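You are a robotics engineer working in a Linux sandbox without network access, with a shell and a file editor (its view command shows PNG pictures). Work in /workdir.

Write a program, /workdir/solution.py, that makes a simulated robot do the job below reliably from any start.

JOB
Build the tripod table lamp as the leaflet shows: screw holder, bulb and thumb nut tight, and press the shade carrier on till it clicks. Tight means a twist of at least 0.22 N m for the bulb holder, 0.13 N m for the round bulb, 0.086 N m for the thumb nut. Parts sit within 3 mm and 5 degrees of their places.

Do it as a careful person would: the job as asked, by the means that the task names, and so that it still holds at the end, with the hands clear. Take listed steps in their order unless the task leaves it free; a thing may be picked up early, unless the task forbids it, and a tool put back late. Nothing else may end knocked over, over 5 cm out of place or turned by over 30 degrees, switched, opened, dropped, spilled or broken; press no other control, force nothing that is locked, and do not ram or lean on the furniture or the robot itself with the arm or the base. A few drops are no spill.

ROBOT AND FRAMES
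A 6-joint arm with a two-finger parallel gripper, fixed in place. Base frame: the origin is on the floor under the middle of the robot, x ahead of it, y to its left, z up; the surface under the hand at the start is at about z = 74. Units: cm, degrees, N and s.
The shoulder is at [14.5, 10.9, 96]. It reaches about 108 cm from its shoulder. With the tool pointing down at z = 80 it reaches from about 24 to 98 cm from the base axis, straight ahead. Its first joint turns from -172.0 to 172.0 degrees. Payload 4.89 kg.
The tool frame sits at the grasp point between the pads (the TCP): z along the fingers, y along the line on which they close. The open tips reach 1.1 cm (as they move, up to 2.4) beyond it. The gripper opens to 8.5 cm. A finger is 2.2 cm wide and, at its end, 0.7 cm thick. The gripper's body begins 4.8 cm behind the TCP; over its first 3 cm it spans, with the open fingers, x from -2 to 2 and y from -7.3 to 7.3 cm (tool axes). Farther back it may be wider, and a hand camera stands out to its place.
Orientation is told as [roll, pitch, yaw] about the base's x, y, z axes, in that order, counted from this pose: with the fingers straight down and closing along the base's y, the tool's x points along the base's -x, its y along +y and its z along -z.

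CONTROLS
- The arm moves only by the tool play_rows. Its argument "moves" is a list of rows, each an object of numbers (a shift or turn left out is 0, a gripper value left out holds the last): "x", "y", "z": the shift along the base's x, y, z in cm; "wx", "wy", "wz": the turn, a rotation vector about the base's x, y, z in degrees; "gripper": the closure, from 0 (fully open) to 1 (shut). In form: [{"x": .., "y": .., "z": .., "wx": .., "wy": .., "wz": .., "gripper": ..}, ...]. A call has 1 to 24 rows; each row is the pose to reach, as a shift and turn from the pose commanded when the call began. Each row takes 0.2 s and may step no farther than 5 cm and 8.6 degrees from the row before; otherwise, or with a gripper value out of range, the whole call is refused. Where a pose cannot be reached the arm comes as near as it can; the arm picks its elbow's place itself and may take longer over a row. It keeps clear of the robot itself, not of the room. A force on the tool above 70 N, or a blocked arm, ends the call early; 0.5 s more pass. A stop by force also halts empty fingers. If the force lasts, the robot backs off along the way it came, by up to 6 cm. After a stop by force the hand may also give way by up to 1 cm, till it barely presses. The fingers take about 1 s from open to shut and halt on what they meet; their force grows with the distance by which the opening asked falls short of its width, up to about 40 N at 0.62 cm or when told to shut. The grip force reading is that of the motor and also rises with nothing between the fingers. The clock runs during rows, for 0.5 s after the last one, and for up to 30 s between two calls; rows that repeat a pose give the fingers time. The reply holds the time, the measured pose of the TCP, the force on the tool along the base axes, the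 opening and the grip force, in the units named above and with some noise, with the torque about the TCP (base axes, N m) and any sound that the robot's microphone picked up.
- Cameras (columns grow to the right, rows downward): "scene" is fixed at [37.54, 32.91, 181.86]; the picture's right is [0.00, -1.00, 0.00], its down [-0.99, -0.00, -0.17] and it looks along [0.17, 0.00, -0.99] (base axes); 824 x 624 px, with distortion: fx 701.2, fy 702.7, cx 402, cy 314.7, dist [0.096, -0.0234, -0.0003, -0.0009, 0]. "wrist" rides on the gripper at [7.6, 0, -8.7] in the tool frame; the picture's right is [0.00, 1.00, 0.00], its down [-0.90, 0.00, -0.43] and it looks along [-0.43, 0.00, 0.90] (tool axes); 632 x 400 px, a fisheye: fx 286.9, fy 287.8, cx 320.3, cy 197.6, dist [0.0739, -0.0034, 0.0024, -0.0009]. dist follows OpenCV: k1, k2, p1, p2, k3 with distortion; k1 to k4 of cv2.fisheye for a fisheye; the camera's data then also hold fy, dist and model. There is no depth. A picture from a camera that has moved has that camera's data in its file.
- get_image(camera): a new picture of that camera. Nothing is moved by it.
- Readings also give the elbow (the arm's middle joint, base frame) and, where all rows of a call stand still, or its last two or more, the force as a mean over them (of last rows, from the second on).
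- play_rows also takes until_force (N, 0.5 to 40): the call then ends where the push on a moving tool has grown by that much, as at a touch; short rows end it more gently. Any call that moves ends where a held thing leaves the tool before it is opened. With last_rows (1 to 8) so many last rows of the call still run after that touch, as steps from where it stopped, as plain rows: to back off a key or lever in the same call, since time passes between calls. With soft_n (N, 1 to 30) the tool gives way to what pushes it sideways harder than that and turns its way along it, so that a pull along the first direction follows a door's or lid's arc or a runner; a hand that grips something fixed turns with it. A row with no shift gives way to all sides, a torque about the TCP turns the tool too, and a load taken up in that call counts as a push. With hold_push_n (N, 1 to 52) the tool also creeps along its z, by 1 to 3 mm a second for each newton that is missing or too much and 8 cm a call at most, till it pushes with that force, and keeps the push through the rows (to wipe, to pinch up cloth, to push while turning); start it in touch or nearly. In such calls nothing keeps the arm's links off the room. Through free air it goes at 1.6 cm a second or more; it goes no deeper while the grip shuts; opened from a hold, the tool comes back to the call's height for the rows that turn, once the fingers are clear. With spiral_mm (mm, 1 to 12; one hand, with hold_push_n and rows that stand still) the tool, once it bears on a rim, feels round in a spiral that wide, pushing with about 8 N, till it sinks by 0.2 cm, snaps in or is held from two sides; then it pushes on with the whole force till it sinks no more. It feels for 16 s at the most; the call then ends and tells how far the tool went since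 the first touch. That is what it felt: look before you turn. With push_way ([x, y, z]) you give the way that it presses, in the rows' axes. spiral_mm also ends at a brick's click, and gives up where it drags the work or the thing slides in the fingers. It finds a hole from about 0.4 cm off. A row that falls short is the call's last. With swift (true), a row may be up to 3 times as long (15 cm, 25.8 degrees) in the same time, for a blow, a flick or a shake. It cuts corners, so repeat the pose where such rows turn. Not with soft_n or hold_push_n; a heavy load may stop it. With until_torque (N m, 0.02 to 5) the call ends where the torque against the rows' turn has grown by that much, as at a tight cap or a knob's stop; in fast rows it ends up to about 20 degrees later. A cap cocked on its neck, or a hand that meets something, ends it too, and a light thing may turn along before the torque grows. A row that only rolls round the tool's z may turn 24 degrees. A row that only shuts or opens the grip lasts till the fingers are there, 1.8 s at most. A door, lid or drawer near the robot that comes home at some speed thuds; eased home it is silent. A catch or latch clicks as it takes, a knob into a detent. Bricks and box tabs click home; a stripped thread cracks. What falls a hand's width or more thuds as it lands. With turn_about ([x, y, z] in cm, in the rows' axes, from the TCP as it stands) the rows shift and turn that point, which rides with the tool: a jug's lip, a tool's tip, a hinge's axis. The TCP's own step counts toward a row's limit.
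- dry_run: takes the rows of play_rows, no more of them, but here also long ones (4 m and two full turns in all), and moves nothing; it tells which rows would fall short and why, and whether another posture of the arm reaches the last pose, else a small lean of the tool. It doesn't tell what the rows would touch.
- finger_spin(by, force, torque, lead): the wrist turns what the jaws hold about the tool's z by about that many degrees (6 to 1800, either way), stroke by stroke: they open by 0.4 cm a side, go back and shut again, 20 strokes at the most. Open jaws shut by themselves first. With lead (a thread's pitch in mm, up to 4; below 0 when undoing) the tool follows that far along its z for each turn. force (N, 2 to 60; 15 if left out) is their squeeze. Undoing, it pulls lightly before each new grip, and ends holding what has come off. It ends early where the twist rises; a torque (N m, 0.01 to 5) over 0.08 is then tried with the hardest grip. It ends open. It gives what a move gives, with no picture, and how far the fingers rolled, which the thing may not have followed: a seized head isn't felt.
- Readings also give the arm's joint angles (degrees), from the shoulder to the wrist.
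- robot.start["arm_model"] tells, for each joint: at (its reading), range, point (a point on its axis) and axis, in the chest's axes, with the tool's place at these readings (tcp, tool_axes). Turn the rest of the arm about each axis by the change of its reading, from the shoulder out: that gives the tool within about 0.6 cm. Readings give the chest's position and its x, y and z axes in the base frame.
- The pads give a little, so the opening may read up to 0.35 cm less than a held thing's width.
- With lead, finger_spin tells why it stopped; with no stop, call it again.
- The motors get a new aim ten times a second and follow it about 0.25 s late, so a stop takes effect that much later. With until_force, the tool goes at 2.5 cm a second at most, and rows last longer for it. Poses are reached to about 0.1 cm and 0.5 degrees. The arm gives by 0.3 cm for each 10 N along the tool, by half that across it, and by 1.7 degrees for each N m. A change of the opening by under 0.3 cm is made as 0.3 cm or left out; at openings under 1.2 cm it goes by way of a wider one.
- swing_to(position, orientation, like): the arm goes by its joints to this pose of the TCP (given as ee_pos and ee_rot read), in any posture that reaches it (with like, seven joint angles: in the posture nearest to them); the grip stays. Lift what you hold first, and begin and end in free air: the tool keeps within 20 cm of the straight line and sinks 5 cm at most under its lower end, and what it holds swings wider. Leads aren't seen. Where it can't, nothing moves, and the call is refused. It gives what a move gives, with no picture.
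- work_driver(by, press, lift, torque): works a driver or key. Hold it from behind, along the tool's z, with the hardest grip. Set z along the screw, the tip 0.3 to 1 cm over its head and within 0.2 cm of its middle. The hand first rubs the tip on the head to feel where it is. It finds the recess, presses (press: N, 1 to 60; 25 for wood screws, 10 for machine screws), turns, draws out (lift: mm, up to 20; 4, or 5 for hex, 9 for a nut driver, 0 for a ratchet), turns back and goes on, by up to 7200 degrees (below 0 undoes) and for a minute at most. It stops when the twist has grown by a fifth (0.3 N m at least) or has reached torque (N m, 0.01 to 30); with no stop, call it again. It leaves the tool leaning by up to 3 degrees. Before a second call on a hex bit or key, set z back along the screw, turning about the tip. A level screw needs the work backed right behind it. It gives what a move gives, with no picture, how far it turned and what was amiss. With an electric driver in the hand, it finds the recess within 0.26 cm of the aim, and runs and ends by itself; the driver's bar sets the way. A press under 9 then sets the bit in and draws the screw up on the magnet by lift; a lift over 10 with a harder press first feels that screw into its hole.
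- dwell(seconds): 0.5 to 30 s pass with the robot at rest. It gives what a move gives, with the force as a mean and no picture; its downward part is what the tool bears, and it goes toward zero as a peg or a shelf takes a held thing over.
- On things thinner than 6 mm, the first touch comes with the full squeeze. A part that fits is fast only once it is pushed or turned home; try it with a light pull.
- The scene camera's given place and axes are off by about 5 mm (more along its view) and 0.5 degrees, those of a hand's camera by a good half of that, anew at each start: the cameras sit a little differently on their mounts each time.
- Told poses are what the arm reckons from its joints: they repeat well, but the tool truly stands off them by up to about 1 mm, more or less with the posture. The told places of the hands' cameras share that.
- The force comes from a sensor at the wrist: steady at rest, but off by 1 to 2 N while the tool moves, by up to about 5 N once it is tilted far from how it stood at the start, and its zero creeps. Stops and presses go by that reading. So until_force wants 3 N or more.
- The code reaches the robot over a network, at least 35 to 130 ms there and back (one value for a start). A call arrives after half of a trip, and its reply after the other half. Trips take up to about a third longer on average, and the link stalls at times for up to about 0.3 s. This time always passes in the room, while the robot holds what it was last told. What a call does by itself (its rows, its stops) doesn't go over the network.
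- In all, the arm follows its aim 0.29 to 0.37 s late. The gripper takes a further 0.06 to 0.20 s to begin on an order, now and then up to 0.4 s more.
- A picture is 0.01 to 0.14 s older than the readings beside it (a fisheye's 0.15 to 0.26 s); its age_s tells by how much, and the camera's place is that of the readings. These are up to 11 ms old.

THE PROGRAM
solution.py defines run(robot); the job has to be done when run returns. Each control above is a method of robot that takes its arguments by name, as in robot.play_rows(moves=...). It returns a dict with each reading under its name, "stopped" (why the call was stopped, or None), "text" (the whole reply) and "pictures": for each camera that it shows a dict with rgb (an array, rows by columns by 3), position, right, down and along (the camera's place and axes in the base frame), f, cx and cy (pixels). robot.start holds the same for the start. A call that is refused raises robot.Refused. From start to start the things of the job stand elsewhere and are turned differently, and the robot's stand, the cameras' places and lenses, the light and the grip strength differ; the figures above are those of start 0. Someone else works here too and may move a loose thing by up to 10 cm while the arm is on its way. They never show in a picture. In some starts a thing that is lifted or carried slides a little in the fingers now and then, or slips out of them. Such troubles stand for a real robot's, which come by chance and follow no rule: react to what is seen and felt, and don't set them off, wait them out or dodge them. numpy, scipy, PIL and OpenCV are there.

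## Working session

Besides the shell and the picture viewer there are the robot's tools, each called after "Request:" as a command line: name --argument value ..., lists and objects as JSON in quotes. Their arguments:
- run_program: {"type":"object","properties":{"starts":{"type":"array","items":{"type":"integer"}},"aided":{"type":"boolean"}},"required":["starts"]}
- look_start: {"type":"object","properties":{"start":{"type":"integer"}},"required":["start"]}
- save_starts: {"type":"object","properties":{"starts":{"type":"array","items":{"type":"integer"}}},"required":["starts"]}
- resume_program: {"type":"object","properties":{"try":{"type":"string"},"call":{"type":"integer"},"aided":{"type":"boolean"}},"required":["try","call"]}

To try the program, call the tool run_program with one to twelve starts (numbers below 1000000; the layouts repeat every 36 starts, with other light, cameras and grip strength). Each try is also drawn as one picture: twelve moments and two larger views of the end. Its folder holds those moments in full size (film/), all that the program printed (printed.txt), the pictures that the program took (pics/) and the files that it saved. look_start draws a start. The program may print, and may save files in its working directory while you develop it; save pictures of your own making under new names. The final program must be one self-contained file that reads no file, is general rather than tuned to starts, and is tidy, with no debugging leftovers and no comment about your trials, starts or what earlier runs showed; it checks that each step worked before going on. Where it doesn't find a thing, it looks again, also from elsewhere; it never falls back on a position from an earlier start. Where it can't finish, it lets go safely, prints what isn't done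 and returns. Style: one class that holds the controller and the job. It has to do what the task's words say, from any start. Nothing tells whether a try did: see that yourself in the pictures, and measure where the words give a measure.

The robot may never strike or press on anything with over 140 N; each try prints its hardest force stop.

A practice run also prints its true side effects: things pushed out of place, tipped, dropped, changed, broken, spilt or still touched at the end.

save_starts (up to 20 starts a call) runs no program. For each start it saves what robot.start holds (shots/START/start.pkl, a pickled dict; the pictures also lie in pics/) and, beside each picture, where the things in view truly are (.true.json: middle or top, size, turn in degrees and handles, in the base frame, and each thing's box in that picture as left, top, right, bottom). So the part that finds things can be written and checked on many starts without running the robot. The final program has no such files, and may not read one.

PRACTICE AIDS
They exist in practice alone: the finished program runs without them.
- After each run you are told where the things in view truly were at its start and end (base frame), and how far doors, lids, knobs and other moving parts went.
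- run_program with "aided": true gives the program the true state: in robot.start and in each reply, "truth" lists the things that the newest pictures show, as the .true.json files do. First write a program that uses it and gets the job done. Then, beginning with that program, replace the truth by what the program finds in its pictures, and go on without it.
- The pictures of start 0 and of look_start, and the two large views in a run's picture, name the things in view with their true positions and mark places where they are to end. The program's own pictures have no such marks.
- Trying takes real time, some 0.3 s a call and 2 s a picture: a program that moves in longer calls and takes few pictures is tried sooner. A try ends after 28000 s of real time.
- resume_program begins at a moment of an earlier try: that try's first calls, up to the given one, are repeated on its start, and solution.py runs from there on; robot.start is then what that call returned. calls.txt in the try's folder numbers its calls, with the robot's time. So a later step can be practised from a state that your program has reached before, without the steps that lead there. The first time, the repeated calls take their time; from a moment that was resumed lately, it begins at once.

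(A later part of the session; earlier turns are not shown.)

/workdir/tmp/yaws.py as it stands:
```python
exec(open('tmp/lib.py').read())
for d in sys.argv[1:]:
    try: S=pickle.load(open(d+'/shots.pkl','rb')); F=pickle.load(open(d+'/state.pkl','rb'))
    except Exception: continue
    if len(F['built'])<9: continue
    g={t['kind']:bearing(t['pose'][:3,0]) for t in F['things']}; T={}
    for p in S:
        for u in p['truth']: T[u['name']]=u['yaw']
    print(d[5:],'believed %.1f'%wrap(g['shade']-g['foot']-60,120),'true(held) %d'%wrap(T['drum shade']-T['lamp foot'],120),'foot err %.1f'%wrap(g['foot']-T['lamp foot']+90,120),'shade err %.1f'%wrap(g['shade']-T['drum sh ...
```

Request:
run_program --starts '[97,98,99,100,101,102,103,104]' --aided true

```text
start 97: the program ran to its end; ended at 2553 s after 1145 calls; force stops 0; side effects: none; picture: runs/064_start97/film.png
truly, at the start (base frame, cm): lamp foot middle [16.8, 63.4, 82.1], turned -5.0 degrees; lamp leg middle [45.7, 64.8, 74.7], turned -48.0 degrees; lamp leg middle [54.9, 63.0, 74.7], turned -44.0 degrees; lamp leg middle [63.4, 53.6, 74.7], turned -61.0 degrees; lamp hub middle [44.9, 76.2, 75.0], turned -177.0 degrees; drum shade middle [21.9, 99.6, 79.3], turned -48.0 degrees; bulb holder middle [36.0, 33.5, 75.8], turned 5.0 degrees; round bulb middle [38.0, 55.1, 75.5], turned 128.0 degrees; shade carrier middle [36.9, 71.8, 75.8], turned -136.0 degrees; thumb nut middle [34.2, 87.4, 75.2], turned -50.0 degrees; block letter middle [53.4, 35.7, 77.4], turned -45.0 degrees; block letter middle [59.0, 30.1, 77.4], turned -45.0 degrees; block letter middle [59.8, 42.1, 77.4], turned -45.0 degrees; block letter middle [65.4, 36.4, 77.4], turned -45.0 degrees; block letter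 middle [64.7, 24.4, 77.4], turned -45.0 degrees; bulb stand middle [49.9, 43.5, 75.0], turned -45.0 degrees
truly, at the end (base frame, cm): lamp foot middle [10.1, 56.0, 82.1], turned -10.0 degrees; lamp leg middle [9.5, 52.7, 81.6], turned 81.0 degrees; lamp leg middle [13.3, 57.1, 81.6], turned -160.0 degrees; lamp leg middle [7.6, 58.2, 81.6], turned -40.0 degrees; lamp hub middle [10.2, 56.0, 88.0], turned -163.0 degrees; drum shade middle [10.1, 56.0, 95.2], turned -130.0 degrees; bulb holder middle [10.1, 56.0, 90.8], turned -16.0 degrees; round bulb middle [10.1, 56.0, 94.4], turned -59.0 degrees; shade carrier middle [10.1, 56.0, 95.4], turned 111.0 degrees; thumb nut middle [10.1, 56.0, 101.7], turned 161.0 degrees
Trouble: the leg was dropped.
Trouble: the shade was dropped.
Trouble: the nut isn't between the fingers.
Trouble: the bulb was dropped.
The lamp is built.
real 1324 s cpu 208 s mem 371 MB

start 98: the program ran to its end; ended at 2968 s after 1263 calls; force stops 0; side effects: none; picture: runs/064_start98/film.png
truly, at the start (base frame, cm): lamp foot middle [62.0, 23.5, 82.1], turned -90.0 degrees; lamp leg middle [66.6, 9.7, 74.7], turned -101.0 degrees; lamp leg middle [72.4, 0.5, 74.7], turned -82.0 degrees; lamp leg middle [70.3, -8.6, 74.7], turned -77.0 degrees; lamp hub middle [48.2, 11.3, 75.0], turned -107.0 degrees; drum shade middle [66.2, 50.5, 79.3], turned 77.0 degrees; bulb holder middle [35.6, 13.9, 75.8], turned -84.0 degrees; round bulb middle [55.1, -0.2, 75.5], turned 5.0 degrees; shade carrier middle [74.9, 30.2, 75.8], turned 93.0 degrees; thumb nut middle [67.1, 33.4, 75.2], turned 32.0 degrees; block letter middle [53.0, -17.5, 77.4], turned -90.0 degrees; bulb stand middle [56.0, -9.5, 75.0], turned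 -90.0 degrees; block letter middle [62.0, -17.5, 77.4], turned -90.0 degrees; block letter middle [53.0, -25.5, 77.4], turned -90.0 degrees; block letter middle [62.0, -25.5, 77.4], turned -90.0 degrees; block letter middle [71.0, -25.5, 77.4], turned -90.0 degrees
truly, at the end (base frame, cm): 
Trouble: the leg was dropped.
Trouble: the bulb was dropped.
Trouble: the hub slipped out of the fingers.
Trouble: the shade was dropped.
Trouble: the shade wasn't found.
Trouble: the shade wasn't found.
Trouble: the shade wasn't found.
Trouble: the shade wasn't found.
Trouble: the shade wasn't found.
Trouble: the shade wasn't found.
Trouble: the shade wasn't found.
Trouble: the shade wasn't found.
Trouble: the shade wasn't found.
Trouble: the shade wasn't found.
Trouble: the shade wasn't found.
Not done: shade, nut.
real 1585 s cpu 509 s mem 509 MB

start 99: the program ran to its end; ended at 2278 s after 1030 calls; force stops 0; side effects: none; picture: runs/064_start99/film.png
truly, at the start (base frame, cm): lamp foot middle [29.1, 72.1, 82.1], turned 82.0 degrees; lamp leg middle [48.3, 65.6, 74.7], turned -47.0 degrees; lamp leg middle [51.9, 58.4, 74.7], turned -42.0 degrees; lamp leg middle [60.1, 54.3, 74.7], turned -53.0 degrees; lamp hub middle [39.0, 56.9, 75.0], turned 58.0 degrees; drum shade middle [17.9, 96.5, 79.3], turned 169.0 degrees; bulb holder middle [36.8, 27.4, 75.8], turned -74.0 degrees; round bulb middle [27.7, 48.5, 75.5], turned -103.0 degrees; shade carrier middle [14.4, 56.6, 75.8], turned -40.0 degrees; thumb nut middle [8.0, 75.7, 75.2], turned -90.0 degrees
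truly, at the end (base frame, cm): lamp foot middle [27.8, 45.9, 82.1], turned 42.0 degrees; lamp leg middle [24.5, 45.3, 81.6], turned 12.0 degrees; lamp leg middle [28.9, 49.1, 81.6], turned -107.0 degrees; lamp leg middle [30.0, 43.4, 81.6], turned 132.0 degrees; lamp hub middle [27.7, 45.9, 88.0], turned 83.0 degrees; drum shade middle [27.7, 46.0, 95.2], turned 43.0 degrees; bulb holder middle [27.8, 45.9, 90.8], turned -100.0 degrees; round bulb middle [27.8, 45.9, 94.4], turned -143.0 degrees; shade carrier middle [27.8, 45.9, 95.3], turned -135.0 degrees; thumb nut middle [27.8, 45.9, 101.7], turned 82.0 degrees; bulb stand middle [49.7, 43.5, 75.0], turned -45.0 degrees; block letter middle [53.4, 35.7, 77.4], turned -45.0 degrees
Trouble: the leg was dropped.
Trouble: the holder was dropped.
Trouble: the carrier was dropped.
The lamp is built.
real 1201 s cpu 188 s mem 363 MB

start 100: the program ran to its end; ended at 2345 s after 1082 calls; force stops 0; side effects: none; picture: runs/064_start100/film.png
truly, at the start (base frame, cm): lamp foot middle [37.8, 56.9, 82.1], turned -45.0 degrees; lamp leg middle [50.9, 50.8, 74.7], turned -28.0 degrees; lamp leg middle [62.4, 48.4, 74.7], turned -42.0 degrees; lamp leg middle [70.1, 43.9, 74.7], turned -42.0 degrees; lamp hub middle [45.6, 68.4, 75.0], turned -166.0 degrees; drum shade middle [30.7, 90.3, 79.3], turned -48.0 degrees; bulb holder middle [21.5, 51.2, 75.8], turned -114.0 degrees; round bulb middle [28.9, 45.8, 75.5], turned 158.0 degrees; shade carrier middle [26.0, 62.5, 76.7], turned 61.0 degrees; thumb nut middle [5.5, 57.2, 75.2], turned 22.0 degrees; bulb stand middle [56.9, 29.3, 75.0], turned -45.0 degrees; block letter middle [60.5, 21.6, 77.4], turned -45.0 degrees; block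 letter middle [66.8, 27.9, 77.4], turned -45.0 degrees; block letter middle [66.1, 15.9, 77.4], turned -45.0 degrees; block letter middle [72.5, 22.3, 77.4], turned -45.0 degrees; block letter middle [71.8, 10.3, 77.4], turned -45.0 degrees
truly, at the end (base frame, cm): lamp foot middle [37.7, 57.2, 82.1], turned -81.0 degrees; lamp leg middle [39.0, 60.3, 81.6], turned 69.0 degrees; lamp leg middle [34.4, 56.7, 81.6], turned 10.0 degrees; lamp leg middle [39.8, 54.5, 81.6], turned 129.0 degrees; lamp hub middle [37.8, 57.1, 88.0], turned 138.0 degrees; drum shade middle [37.8, 57.2, 95.3], turned 161.0 degrees; bulb holder middle [37.7, 57.2, 90.8], turned -65.0 degrees; round bulb middle [37.8, 57.2, 94.4], turned -139.0 degrees; shade carrier middle [37.8, 57.2, 95.4], turned 41.0 degrees; thumb nut middle [37.8, 57.2, 101.8], turned -167.0 degrees
Trouble: the leg was dropped.
Trouble: the hub was dropped.
Trouble: the holder was dropped.
The lamp is built.
real 1235 s cpu 165 s mem 347 MB

start 101: the program ran to its end; ended at 3238 s after 1409 calls; force stops 0; side effects: none; picture: runs/064_start101/film.png
truly, at the start (base frame, cm): lamp foot middle [30.5, 69.2, 82.1], turned -62.0 degrees; lamp leg middle [45.9, 63.4, 74.7], turned -41.0 degrees; lamp leg middle [50.2, 57.3, 74.7], turned -45.0 degrees; lamp leg middle [54.9, 49.6, 74.7], turned -31.0 degrees; lamp hub middle [18.5, 53.2, 75.0], turned 17.0 degrees; drum shade middle [15.4, 86.7, 79.3], turned 52.0 degrees; bulb holder middle [29.3, 49.5, 75.8], turned -40.0 degrees; round bulb middle [37.5, 31.4, 75.5], turned -114.0 degrees; shade carrier middle [1.3, 59.8, 75.8], turned 27.0 degrees; thumb nut middle [9.7, 72.5, 75.2], turned 41.0 degrees; bulb stand middle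 [46.3, 40.0, 75.0], turned -45.0 degrees; block letter middle [49.9, 32.2, 77.4], turned -45.0 degrees
truly, at the end (base frame, cm): lamp foot middle [36.0, 70.1, 82.1], turned -87.0 degrees; lamp leg middle [37.8, 67.2, 81.6], turned 123.0 degrees; lamp leg middle [32.7, 70.0, 81.6], turned 3.0 degrees; lamp hub middle [36.0, 70.1, 88.0], turned 16.0 degrees; drum shade middle [36.1, 70.1, 95.3], turned -87.0 degrees; bulb holder middle [36.0, 70.1, 90.8], turned -81.0 degrees; round bulb middle [36.0, 70.1, 94.4], turned 157.0 degrees; shade carrier middle [36.0, 70.1, 95.4], turned 34.0 degrees; thumb nut middle [36.0, 70.1, 101.7], turned -145.0 degrees; bulb stand middle [46.3, 40.0, 75.0], turned -45.0 degrees; block letter middle [49.9, 32.2, 77.4], turned -45.0 degrees
Trouble: the leg was dropped.
Trouble: a leg wasn't found.
Trouble: the leg doesn't go on.
Trouble: the holder slipped out of the fingers.
Trouble: the carrier slipped out of the fingers.
Trouble: the carrier was dropped.
Trouble: the nut was dropped.
The lamp is built.
real 1634 s cpu 311 s mem 501 MB

start 102: the program ran to its end; ended at 3322 s after 1474 calls; force stops 0; side effects: none; picture: runs/064_start102/film.png
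truly, at the start (base frame, cm): lamp foot middle [40.0, 51.5, 82.1], turned 16.0 degrees; lamp leg middle [55.5, 66.1, 74.7], turned -45.0 degrees; lamp leg middle [62.2, 62.5, 74.7], turned -45.0 degrees; lamp leg middle [71.3, 57.3, 74.7], turned -48.0 degrees; lamp hub middle [52.5, 74.5, 75.0], turned -34.0 degrees; drum shade middle [31.8, 87.8, 79.3], turned 37.0 degrees; bulb holder middle [42.6, 72.4, 75.8], turned 114.0 degrees; round bulb middle [61.1, 47.6, 75.5], turned -134.0 degrees; shade carrier middle [18.8, 68.1, 75.8], turned 78.0 degrees; thumb nut middle [2.2, 85.1, 75.2], turned 115.0 degrees; block letter middle [71.8, 24.4, 77.4], turned -45.0 degrees; block letter middle [66.1, 30.1, 77.4], turned -45.0 degrees; block letter middle [60.5, 35.7, 77.4], turned -45.0 degrees; block letter middle [72.5, 36.4, 77.4], turned -45.0 degrees; block letter middle [78.1, 30.8, 77.4], turned -45.0 degrees; block letter middle [66.8, 42.1, 77.4], turned -45.0 degrees
truly, at the end (base frame, cm): lamp foot middle [40.1, 51.6, 82.1], turned 50.0 degrees; lamp leg middle [36.9, 50.5, 81.6], turned -160.0 degrees; lamp leg middle [40.7, 55.0, 81.6], turned -100.0 degrees; lamp hub middle [40.0, 51.7, 88.0], turned -61.0 degrees; drum shade middle [40.0, 51.6, 95.3], turned 172.0 degrees; bulb holder middle [40.1, 51.6, 90.8], turned 30.0 degrees; round bulb middle [40.1, 51.6, 94.4], turned -133.0 degrees; shade carrier middle [40.0, 51.6, 95.4], turned -64.0 degrees; thumb nut middle [40.0, 51.6, 101.7], turned 146.0 degrees; bulb stand middle [56.7, 43.3, 75.0], turned -47.0 degrees; block letter middle [60.5, 35.7, 77.4], turned -45.0 degrees
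Trouble: the holder was dropped.
Trouble: the bulb was dropped.
Trouble: the bulb wasn't found.
Trouble: the bulb wasn't found.
Trouble: the carrier slipped out of the fingers.
Trouble: the carrier was dropped.
Trouble: the shade slipped out of the fingers.
The lamp is built.
real 1733 s cpu 324 s mem 475 MB

start 103: the program ran to its end; ended at 3065 s after 1361 calls; force stops 0; side effects: none; picture: runs/064_start103/film.png
truly, at the start (base frame, cm): lamp foot middle [34.4, 65.7, 82.1], turned 131.0 degrees; lamp leg middle [57.1, 60.7, 74.7], turned -44.0 degrees; lamp leg middle [60.8, 53.7, 74.7], turned -45.0 degrees; lamp leg middle [71.5, 48.9, 74.7], turned -37.0 degrees; lamp hub middle [41.9, 53.0, 75.0], turned -112.0 degrees; drum shade middle [29.6, 93.1, 79.3], turned -44.0 degrees; bulb holder middle [32.8, 30.0, 75.8], turned -170.0 degrees; round bulb middle [28.3, 48.6, 75.5], turned 6.0 degrees; shade carrier middle [15.5, 69.5, 75.8], turned -76.0 degrees; thumb nut middle [43.3, 74.5, 75.2], turned -112.0 degrees
truly, at the end (base frame, cm): lamp foot middle [26.0, 54.1, 82.1], turned 132.0 degrees; lamp leg middle [22.8, 55.2, 81.6], turned -18.0 degrees; lamp leg middle [26.7, 50.8, 81.6], turned -77.0 degrees; lamp hub middle [26.1, 54.2, 88.0], turned -124.0 degrees; drum shade middle [25.9, 54.1, 95.2], turned 133.0 degrees; bulb holder middle [26.0, 54.1, 90.7], turned 146.0 degrees; round bulb middle [26.0, 54.1, 94.4], turned 124.0 degrees; shade carrier middle [26.0, 54.1, 95.3], turned 133.0 degrees; thumb nut middle [26.0, 54.1, 101.7], turned 73.0 degrees
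Trouble: the leg isn't where it was.
Trouble: the leg was dropped.
Trouble: the leg slipped out of the fingers.
Trouble: the holder was dropped.
Trouble: the carrier doesn't lie as it seemed.
Trouble: the nut was dropped.
Trouble: the nut slipped out of the fingers.
The lamp is built.
real 1538 s cpu 253 s mem 470 MB

start 104: the program ran to its end; ended at 2544 s after 1190 calls; force stops 0; side effects: none; picture: runs/064_start104/film.png
truly, at the start (base frame, cm): lamp foot middle [67.0, 32.6, 82.1], turned -94.0 degrees; lamp leg middle [66.3, 19.2, 74.7], turned -98.0 degrees; lamp leg middle [70.7, 7.2, 74.7], turned -92.0 degrees; lamp leg middle [70.7, -2.0, 74.7], turned -100.0 degrees; lamp hub middle [53.3, 23.1, 75.0], turned 18.0 degrees; drum shade middle [75.3, 55.6, 79.3], turned -93.0 degrees; bulb holder middle [58.8, 3.4, 75.8], turned -168.0 degrees; round bulb middle [40.2, 13.0, 75.5], turned 11.0 degrees; shade carrier middle [35.8, 51.5, 75.8], turned -62.0 degrees; thumb nut middle [46.9, 39.4, 75.2], turned -53.0 degrees; bulb stand middle [56.0, -4.5, 75.0], turned -90.0 degrees; block letter middle [53.0, -12.5, 77.4], turned -90.0 degrees; block letter middle [62.0, -12.5, 77.4], turned -90.0 degrees
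truly, at the end (base frame, cm): lamp foot middle [67.0, 32.7, 82.1], turned -71.0 degrees; lamp leg middle [63.7, 31.7, 81.6], turned 19.0 degrees; lamp leg middle [67.6, 36.1, 81.6], turned -100.0 degrees; lamp hub middle [66.9, 32.7, 88.0], turned 10.0 degrees; drum shade middle [67.0, 32.8, 95.2], turned 169.0 degrees; bulb holder middle [67.0, 32.7, 90.7], turned 128.0 degrees; round bulb middle [67.0, 32.7, 94.4], turned 112.0 degrees; shade carrier middle [67.0, 32.7, 95.3], turned 170.0 degrees; thumb nut middle [66.9, 32.7, 101.7], turned 123.0 degrees
Trouble: the leg was dropped.
Trouble: the leg isn't where it was.
Trouble: the leg doesn't go on.
Trouble: the hub was dropped.
Trouble: the carrier was dropped.
The lamp is built.
real 1327 s cpu 215 s mem 371 MB
```

```bash
cd /workdir; python3 tmp/yaws.py runs/064_*; grep -n "DROP" runs/064_start98/log.txt; sed -n '/DROP shade/,$p' runs/064_start98/log.txt | cut -c1-180 | head -40
```

```text
064_start100 believed 1.2 true(held) 2 foot err -0.1 shade err -0.9 carrier 2
064_start101 believed 0.8 true(held) 0 foot err -0.2 shade err 0.5 carrier 1
064_start102 believed 0.6 true(held) 2 foot err 1.4 shade err 0.0 carrier 6
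064_start103 believed 0.6 true(held) 1 foot err 0.3 shade err -0.2 carrier 1
064_start104 believed 0.4 true(held) 0 foot err -0.1 shade err 0.3 carrier 1
064_start97 believed 0.7 true(held) 0 foot err -0.1 shade err 0.6 carrier 1
064_start99 believed 0.5 true(held) 1 foot err 0.7 shade err 0.1 carrier 3
24:    [68 161s] DROP leg 2 22 [69.79 -8.46 85.19]
122:    [322 658s] DROP bulb 10 29 [55.64 -2.86 79.37]
284:    [838 1785s] DROP shade 8 12 [ 59.2   44.54 108.08]
    [838 1785s] DROP shade 8 12 [ 59.2   44.54 108.08]
Trouble: the shade was dropped.
[842 1790s] survey
  [872 1845s] refit foot ['113', '114', '112', '115'] OK 0.60 moved [0.09 0.01 0.07 0.   0.   0.  ] 
  [872 1845s] refit stand ['115', '116', '117', '114', '113'] OK 0.86 moved [0.01 0.03 0.   0.   0.   0.  ] 
  [872 1845s] refit nut ['119', '118', '114', '113', '115'] OK 0.79 moved [-0.    0.03  0.    0.    0.    0.  ] 
  [872 1845s] search
     foot [48.01 42.02 82.25] 
     leg [47.63 38.62 81.75] 
     leg [45.25 44.05 81.75] 
     holder [48.01 42.02 90.94] 
     stand [56.06 -9.41 75.  ] 
     carrier [48.01 42.02 95.52] 
     nut [67.05 33.52 75.2 ] 
     leg [51.14 43.4  81.75] 
     bulb [48.01 42.02 94.55] 
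     hub [48.01 42.02 88.15] 
     mount [ 0.01 -0.22 -0.32 -0.19 -0.1   0.21]
[872 1845s] fit shade
Trouble: the shade wasn't found.
[873 1868s] survey
  [902 1923s] refit foot ['128', '129', '122', '121', '123'] OK 0.59 moved [ 0.03  0.03 -0.07  0.    0.    0.  ] 
  [902 1923s] refit stand ['124', '123', '125', '126', '128'] OK 0.85 moved [ 0.   -0.01  0.    0.    0.    0.  ] 
  [902 1923s] refit nut ['128', '127', '122', '123', '121'] OK 0.76 moved [-0.    0.01  0.    0.    0.    0.  ] 
  [902 1923s] search
     foot [48.03 42.05 82.18] 
     leg [47.66 38.65 81.68] 
     leg [45.28 44.07 81.68] 
     holder [48.03 42.05 90.87] 
     stand [56.06 -9.42 75.  ] 
     carrier [48.03 42.05 95.45] 
     nut [67.05 33.53 75.2 ] 
     leg [51.16 43.42 81.68] 
     bulb [48.03 42.05 94.48] 
     hub [48.03 42.05 88.08] 
     mount [ 0.01 -0.22 -0.32 -0.19 -0.1   0.21]
[915 1974s] fit shade
Trouble: the shade wasn't found.
[916 1998s] survey
  [955 2081s] refit foot ['144', '143', '135', '142', '134'] OK 0.57 moved [ 0.   -0.02  0.01  0.    0.    0.  ] 
```

View /workdir/runs/064_start98/film.png

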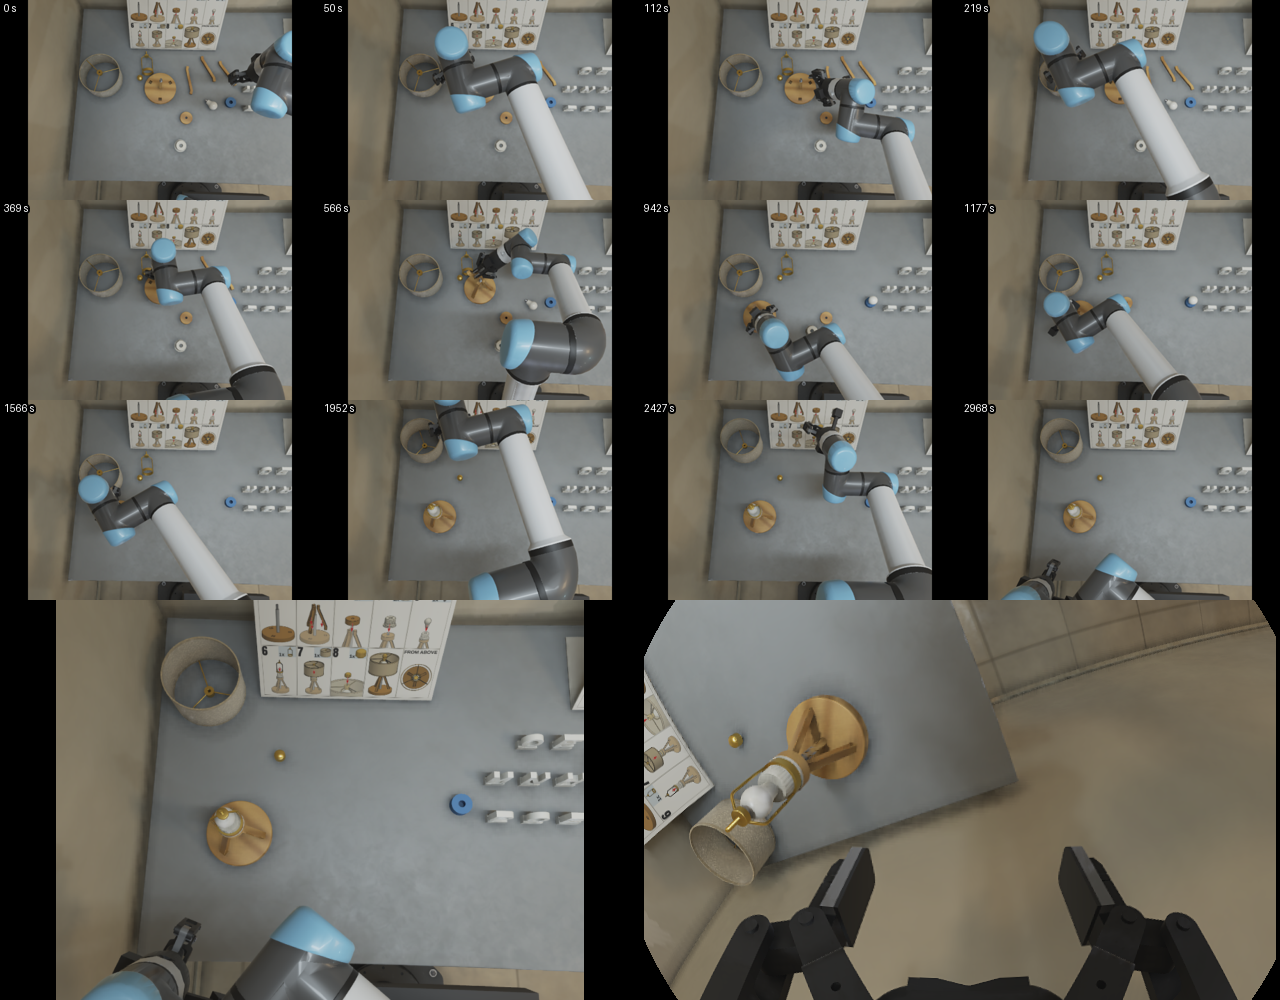

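```bash
cd /workdir && for s in 101 104; do echo == $s; grep -B14 "doesn't go on" runs/064_start$s/log.txt | cut -c1-190; done; echo == 102; sed -n '/DROP bulb/,/insert bulb/p' runs/064_start102/log.txt | grep -v "^     [a-km-z]\|^     leg\|refit" | cut -c1-190;  sed -n '/\] fit carrier/,$p' runs/064_start102/log.txt | grep "carrier\|shade" | tail -32 | cut -c1-190; cat runs/0[3-6]*/printed.txt | grep "slipped" | sort | uniq -c; ls -d runs/04[3-9]* runs/05[3679]* runs/06[34]* | wc -l
```

```text
== 101
    [397 917s] sink 1.44 of 3.00 True z 77.22 calls 2 F [0.4, 0.1, -2.3]
    [403 927s] sink 0.58 of 1.20 True z 77.06 calls 2 F [0.2, -0.1, -2.5]
    [405 932s] sink 0.87 of 0.90 True z 77.10 calls 1 F [1.5, -0.9, -3.3]
    [408 937s] sink 0.73 of 1.32 True z 77.02 calls 2 F [0.3, -0.5, -4.2]
    [411 941s] sink 0.06 of 0.80 True z 77.02 calls 2 F [0.1, 0.2, -3.5]
    [412 944s] stand_up corner [0.36 0.45 1.75] pivot -2.6 F [-2.38  1.15 -2.8 ]
    [414 950s] sink 0.85 of 1.60 True z 75.78 calls 2 F [-0.2, 0.5, -3.0]
    [421 962s] sink 0.40 of 1.20 True z 77.28 calls 2 F [0.0, -0.2, -2.4]
    [426 970s] sink 0.42 of 1.20 True z 77.16 calls 2 F [-0.1, -0.7, -2.5]
    [432 979s] sink 0.34 of 1.20 True z 77.29 calls 2 F [0.0, -0.5, -2.6]
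    [433 981s] set_down
      [437 990s] hold leg 84 0.57 -> 0.95 (101) in tool [ 0.29  0.01 -0.08 -0.79 -0.87  0.61] err [0.37 0.27 0.83] tilt 70.4/110
      [440 998s] sink 1.20 of 2.35 True z 75.38 calls 2 F [-1.5, -0.8, -0.4]
      [444 1003s] refit leg ['85'] OK 0.63 moved [-0.33 -0.06  0.    0.    0.    0.19] err [0.02 0.18 0.04] tilt 71.0/109
Trouble: the leg doesn't go on.
== 104
    [249 577s] refit leg ['55'] OK 0.70 moved [ 0.02 -0.24  0.    0.   -0.    0.05] err [-0.06 -0.08  0.04] tilt 71.0/109
    [256 588s] held gap 1.48 F [-2.6, -0.9, 0.6]
    [260 596s] refit foot ['56'] OK 0.94 moved [ 0.06 -0.02  0.01  0.    0.    0.05] err [-0.04  0.19 -0.04] tilt 0.0/0 yaw -0.3
    [260 596s] hold leg 56 0.24 -> 0.55 (87) in tool [ 0.13  0.11  0.01 -0.13  1.11  0.01] err [-0.33 -0.11  0.43] tilt 20.4/160
    [265 606s] sink 1.60 of 3.00 True z 77.14 calls 2 F [-2.5, -0.9, 2.2]
    [271 615s] sink 0.57 of 1.20 True z 76.93 calls 2 F [-2.4, -0.9, 1.8]
    [275 622s] sink 0.85 of 0.90 False z 77.03 calls 3 F [-1.9, -0.8, 0.9]
    [281 631s] sink 0.50 of 1.20 True z 77.07 calls 2 F [-2.2, -1.0, 1.6]
    [287 640s] sink 0.34 of 1.20 True z 77.10 calls 2 F [-2.2, -0.8, 1.8]
    [293 648s] sink 0.42 of 1.20 True z 77.12 calls 2 F [-1.8, -0.9, 2.3]
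    [294 650s] set_down
      [298 658s] hold leg 57 0.08 -> 0.93 (92) in tool [ 0.29 -0.17 -0.08  0.13 -0.48 -0.  ] err [-0.15 -0.18  0.63] tilt 70.8/110
      [301 666s] sink 1.45 of 2.45 True z 75.26 calls 2 F [-2.4, -0.5, 1.3]
      [305 671s] refit leg ['58'] OK 0.70 moved [ 0.16  0.15  0.   -0.   -0.   -0.04] err [-0.   -0.03  0.04] tilt 71.0/109
Trouble: the leg doesn't go on.
== 102
    [546 1202s] DROP bulb 2 12 [55.11 44.59 85.32]
Trouble: the bulb was dropped.
[550 1209s] survey
  [597 1314s] search
[602 1342s] fit bulb
Trouble: the bulb wasn't found.
[603 1360s] survey
  [650 1467s] search
[661 1510s] fit bulb
Trouble: the bulb wasn't found.
[662 1522s] survey
  [709 1627s] search
[722 1661s] fit bulb
  [722 1661s] insert bulb
[1005 2345s] fit carrier
  [1022 2388s] insert carrier
    [1022 2388s] pick carrier [12. 63. 77.] cost 0.17 q [ 65.  43.  85. 109.  80.  71.]
    [1027 2405s] refit carrier ['182'] OK 0.84 moved [ 0.03  0.03  0.1  -0.89  0.49  0.42] err [0.08 0.09 0.06] tilt 101.2/101
    [1039 2429s] hold carrier 183 0.50 -> 0.78 (356) in tool [ 0.11 -0.06 -0.03 -1.08  0.64 -0.16] err [ 0.02 -0.11 -0.08] tilt 0.8/1
    [1045 2439s] hold carrier 184 0.72 -> 0.79 (300) in tool [ 0.03  0.03 -0.01 -1.23  0.2  -0.1 ] err [-0.05 -0.08 -0.15] tilt 0.3/0
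  [1058 2464s] refit carrier ['185'] OK 0.85 moved [ 0.01  0.1  -0.02  0.71  0.3   2.73] err [-0.03 -0.11 -0.02] tilt 0.8/1
  [1058 2464s] press carrier
[1077 2495s] fit shade
  [1077 2495s] insert shade
    [1077 2495s] pick shade [32. 88. 74.] cost 0.20 q [ 66.  65.  32. 105.  93.  19.]
    [1081 2502s] refit shade ['186'] OK 0.78 moved [ 0.03 -0.03  0.    0.    0.    0.01] err [-0.    0.02 -0.01] tilt 0.0/0 yaw -0.2
Trouble: the shade slipped out of the fingers.
     carrier [40.13 51.55 95.42] err [0.03 0.05 0.02] tilt 0.0/0
     shade [31.87 87.89 79.29] err [-0.03 -0.01 -0.01] tilt 0.0/0 yaw 0.1
[1146 2668s] fit shade
  [1146 2668s] insert shade
    [1146 2668s] pick shade [32. 88. 74.] cost 0.20 q [ 66.  65.  31. 104.  93.  20.]
    [1151 2690s] refit shade ['204'] OK 0.80 moved [-0.01  0.03  0.    0.    0.    0.07] err [-0.03  0.02 -0.01] tilt 0.0/0 yaw 0.1
    [1162 2708s] refit carrier ['205'] OK 0.50 moved [ 0.01  0.    0.    0.08 -0.16  1.45] err [0.06 0.04 0.07] tilt 0.2/0
    [1162 2708s] hold shade 205 0.50 -> 0.79 (693) in tool [ 0.03 -0.11 -0.02  0.23  0.23 -0.58] err [ 0.   -0.04  0.05] tilt 0.5/1 yaw 3.7
    [1169 2723s] refit carrier ['206'] OK 0.60 moved [-0.01  0.01 -0.    0.01  0.1   0.55] err [0.08 0.04 0.08] tilt 0.1/0
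    [1169 2723s] hold shade 206 0.81 -> 0.85 (692) in tool [ 0.   -0.02 -0.02  0.09  0.11 -0.17] err [0.07 0.06 0.04] tilt 0.6/1 yaw 4.0
  [1183 2752s] refit shade ['207'] OK 0.89 moved [-0.01  0.04 -0.05 -0.09  0.13 -4.32] err [-0.01 -0.01  0.01] tilt 0.1/0 yaw -0.2
    [1196 2776s] refit shade ['209'] OK 0.93 moved [ 0.01  0.03  0.   -0.2   0.1  -4.37] err [-0.02  0.02  0.  ] tilt 0.1/0 yaw -0.3
    [1205 2792s] refit shade ['210'] OK 0.93 moved [ 0.01  0.01 -0.   -0.08 -0.06 -0.02] err [-0.02  0.02  0.02] tilt 0.2/0 yaw -0.3
      [1433 3226s] find_turn shade True 0.84 [  0.02  -0.12   0.02   0.     0.   -11.53] err [-0.02 -0.01  0.04] tilt 0.0/0 yaw 0.2
      [1447 3255s] find_turn shade True 0.90 [-0.01  0.   -0.02  0.    0.   43.99] err [-0.03  0.09  0.02] tilt 0.0/0 yaw 0.2
      [1450 3266s] find_turn shade True 0.88 [-0.1   0.04  0.    0.    0.    1.66] err [-0.04  0.03  0.02] tilt 0.0/0 yaw -0.2
      [1464 3292s] find_turn shade True 0.93 [ 0.03 -0.05 -0.03  0.    0.   28.27] err [-0.   -0.02  0.09] tilt 0.0/0 yaw -0.2
      [1467 3301s] find_turn shade True 0.93 [-0.05  0.04  0.03  0.    0.    2.91] err [-0.05  0.02  0.02] tilt 0.0/0 yaw 0.3
      [1470 3309s] find_turn shade True 0.92 [ 0.    0.03 -0.    0.    0.    0.64] err [-0.05  0.05  0.01] tilt 0.0/0 yaw 0.0
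      1 Trouble: the bulb slipped out of the fingers.
      7 Trouble: the carrier slipped out of the fingers.
      1 Trouble: the foot slipped out of the fingers.
      2 Trouble: the holder slipped out of the fingers.
      1 Trouble: the hub slipped out of the fingers.
     10 Trouble: the leg slipped out of the fingers.
      8 Trouble: the nut slipped out of the fingers.
      9 Trouble: the shade slipped out of the fingers.
76
```

```bash
cd /workdir && for f in $(grep -l "shade slipped\|shade was dropped" runs/0*/printed.txt); do d=$(dirname $f); echo "== $d: $(grep -c 'shade slipped' $f) slips; $(tail -3 $f | grep 'built\|Not done')"; [ -f $d/log.txt ] && grep -B2 -A40 "Trouble: the shade \(slipped\|was dropped\)" $d/log.txt | grep "short, left\|DROP\|^     shade" | cut -c1-130; done; for s in 101 104; do grep -A22 "doesn't go on" runs/064_start$s/log.txt >/dev/null; sed -n "/doesn't go on/,\$p" runs/064_start$s/log.txt | sed -n '/insert leg/,/fit_leg\|choose_site/p' | head -16 | cut -c1-170; done
```

```text
== runs/044_start12: 1 slips; The lamp is built.
     shade [38.75 75.69 80.45] err [ 0.05 -0.11 -0.05] tilt 8.5/8
== runs/044_start22: 2 slips; The lamp is built.
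     shade [ 6.9  81.18 79.46] err [ 0.2  -0.12  0.16] tilt 0.2/0
    [661 1409s] short, left [ 29.02 -21.3    5.42   0.05  -0.43 -42.03] q [77.8 26.3 63.5 89.5 89.7  4.6] F [-0.2, 0.4, -0.8] T [-
     shade [ 7.2  71.4  79.29] err [ 0.2  -0.1  -0.01] tilt 0.0/0
== runs/044_start23: 1 slips; Not done: shade, nut.
== runs/044_start3: 1 slips; The lamp is built.
     shade [33.77 72.01 79.29] err [-0.03  0.01 -0.01] tilt 0.0/0
== runs/045_start33: 1 slips; The lamp is built.
    [671 1374s] short, left [ 5.35 -9.09 -1.36 -1.65  0.95 -8.93] q [ 42.6   5.9  80.9  88.6  89.3 -19.1] F [0.4, 0.1, -0.9] T [-0
     shade [34.61 52.74 80.45] err [-0.09  0.04 -0.05] tilt 8.2/8
    [755 1564s] short, left [ 0.02  0.02  0.05  0.09 -0.05  0.  ] q [ 66.5  38.4  89.7 128.3  89.8   6.4] F [0.1, -0.1, -0.9] T [0
== runs/057_start75: 1 slips; The lamp is built.
    [554 1182s] short, left [-0.01  0.02  0.35  0.    0.    0.  ] q [ 69.3  67.7  28.1 119.6  94.1   9.1] F [1.2, -1.0, 1.2] T [0.
     shade [29.65 95.59 79.29] err [ 0.05  0.09 -0.01] tilt 0.0/0 yaw -0.4
== runs/059_start81: 0 slips; The lamp is built.
    [716 1572s] DROP shade 10 19 [ 41.26  74.44 102.42]
     shade [41.87 73.93 79.29] err [ 0.07  0.03 -0.01] tilt 0.0/0 yaw 0.0
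    [821 1814s] DROP nut 0 16 [20.12 78.34 79.23]
== runs/059_start83: 1 slips; The lamp is built.
    [1062 2360s] DROP shade 1 14 [22.21 96.52 86.24]
     shade [22.09 96.47 79.29] err [-0.01 -0.13 -0.01] tilt 0.0/0 yaw -0.3
    [1130 2531s] short, left [ 0.03  0.01  0.13  0.   -0.   -0.1 ] q [ 75.2  68.4  25.9 116.4  99.5  22.7] F [-0.7, -1.3, 1.1] T [
     shade [22.28 96.36 79.29] err [-0.02 -0.04 -0.01] tilt 0.0/0 yaw 0.1
    [1229 2766s] DROP nut 3 13 [21.95 58.51 87.36]
== runs/059_start85: 0 slips; The lamp is built.
    [908 1943s] DROP shade 3 15 [26.44 76.88 92.63]
     shade [26.14 76.38 79.29] err [-0.06  0.08 -0.01] tilt 0.0/0 yaw 0.0
== runs/064_start102: 1 slips; The lamp is built.
    [1088 2513s] short, left [-0.02  0.    0.53 -0.07  0.07 -0.  ] q [65.9 64.4 28.1 99.9 92.4 19.1] F [0.0, 0.9, -0.1] T [-0.12, 
     shade [31.87 87.89 79.29] err [-0.03 -0.01 -0.01] tilt 0.0/0 yaw 0.1
== runs/064_start97: 0 slips; The lamp is built.
      [348 764s] DROP shade 9 12 [ 3.29 78.12 85.  ]
     shade [ 3.19 77.95 79.29] err [ 0.09  0.05 -0.01] tilt 0.0/0 yaw 0.2
== runs/064_start98: 0 slips; Not done: shade, nut.
    [838 1785s] DROP shade 8 12 [ 59.2   44.54 108.08]
  [504 1150s] insert leg
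    [504 1150s] pick leg [50. 47. 75.] cost 0.00 q [32. 58. 58. 73. 82.  8.]
    [509 1166s] refit leg ['104'] OK 0.66 moved [ 0.07  0.05  0.   -0.    0.    0.08] err [-0.02  0.08 -0.01] tilt 71.0/109
    [516 1178s] held gap 1.52 F [-2.4, -0.6, -1.6]
    [520 1186s] refit foot ['105'] OK 0.89 moved [ 0.07 -0.04  0.02  0.    0.   -0.4 ] err [ 0.04  0.   -0.06] tilt 0.0/0 yaw -0.4
    [520 1186s] hold leg 105 0.47 -> 0.67 (95) in tool [ 0.35  0.08 -0.09 -0.16 -1.05  0.14] err [-0.38  0.01  0.17] tilt 22.1/159
    [526 1199s] sink 1.84 of 3.00 True z 76.83 calls 3 F [-0.3, 0.1, -2.3]
    [530 1206s] sink 0.58 of 1.20 True z 76.64 calls 2 F [-0.4, 0.1, -2.7]
    [533 1212s] sink 0.58 of 0.90 True z 76.66 calls 2 F [-0.5, -0.2, -4.0]
    [535 1216s] sink 0.57 of 1.32 True z 76.62 calls 1 F [-0.3, 1.4, -3.2]
    [538 1220s] sink 0.08 of 0.80 True z 76.68 calls 2 F [-1.1, 1.2, -3.3]
    [539 1223s] stand_up corner [0.05 0.29 1.38] pivot -0.9 F [-4.57  2.52 -3.5 ]
    [541 1229s] sink 1.05 of 1.60 True z 75.22 calls 2 F [-1.1, 0.9, -2.1]
  [545 1234s] refit leg ['106'] OK 0.80 moved [-0.14 -0.    0.04  1.22 -0.33  0.74] err [-0.22  0.09 -0.02] tilt 1.3/180
[545 1234s] choose_site
  [355 798s] insert leg
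    [355 798s] pick leg [69. 13. 75.] cost 0.00 q [ -4.  43. 122. 204.  81. 169.]
    [361 820s] refit leg ['73'] OK 0.90 moved [-0.04 -0.08  0.    0.   -0.    0.1 ] err [-0.09  0.12  0.03] tilt 90.0/90
    [368 831s] held gap 1.2 F [-1.6, -0.8, 0.5]
    [372 841s] refit foot ['74'] OK 0.88 moved [ 0.05 -0.02 -0.02  0.    0.   -0.38] err [-0.06  0.19 -0.02] tilt 0.0/0 yaw -0.4
    [372 841s] hold leg 74 0.41 -> 0.79 (105) in tool [ 0.33  0.01  1.44  0.38  4.05 -0.3 ] err [ 0.06 -0.21 -0.37] tilt 23.9/153
    [378 854s] sink 2.52 of 3.00 True z 76.21 calls 3 F [-0.3, 0.5, 0.4]
    [382 861s] sink 0.49 of 1.20 True z 76.15 calls 2 F [-0.7, 0.3, 0.8]
    [388 870s] sink 0.46 of 1.20 True z 76.21 calls 2 F [-0.4, 0.2, 0.9]
    [394 879s] sink 0.57 of 1.20 True z 75.97 calls 2 F [-0.6, 0.4, 0.7]
    [398 885s] sink 0.52 of 0.90 True z 76.02 calls 3 F [0.8, 0.8, -0.1]
    [402 891s] sink 0.72 of 1.32 True z 75.89 calls 3 F [0.2, 0.3, 0.0]
    [405 895s] sink 0.27 of 0.80 True z 75.96 calls 2 F [0.4, 1.5, 0.4]
    [406 899s] stand_up corner [1.08 0.23 0.64] pivot 7.9 F [-0.18 -0.7   0.3 ]
    [408 904s] sink 0.86 of 1.60 True z 74.74 calls 2 F [-0.5, 1.6, -0.5]
  [412 909s] refit leg ['75'] OK 0.84 moved [ 0.06 -0.   -0.01 -0.29  0.35  0.12] err [-0.02  0.04 -0.03] tilt 0.5/180
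```

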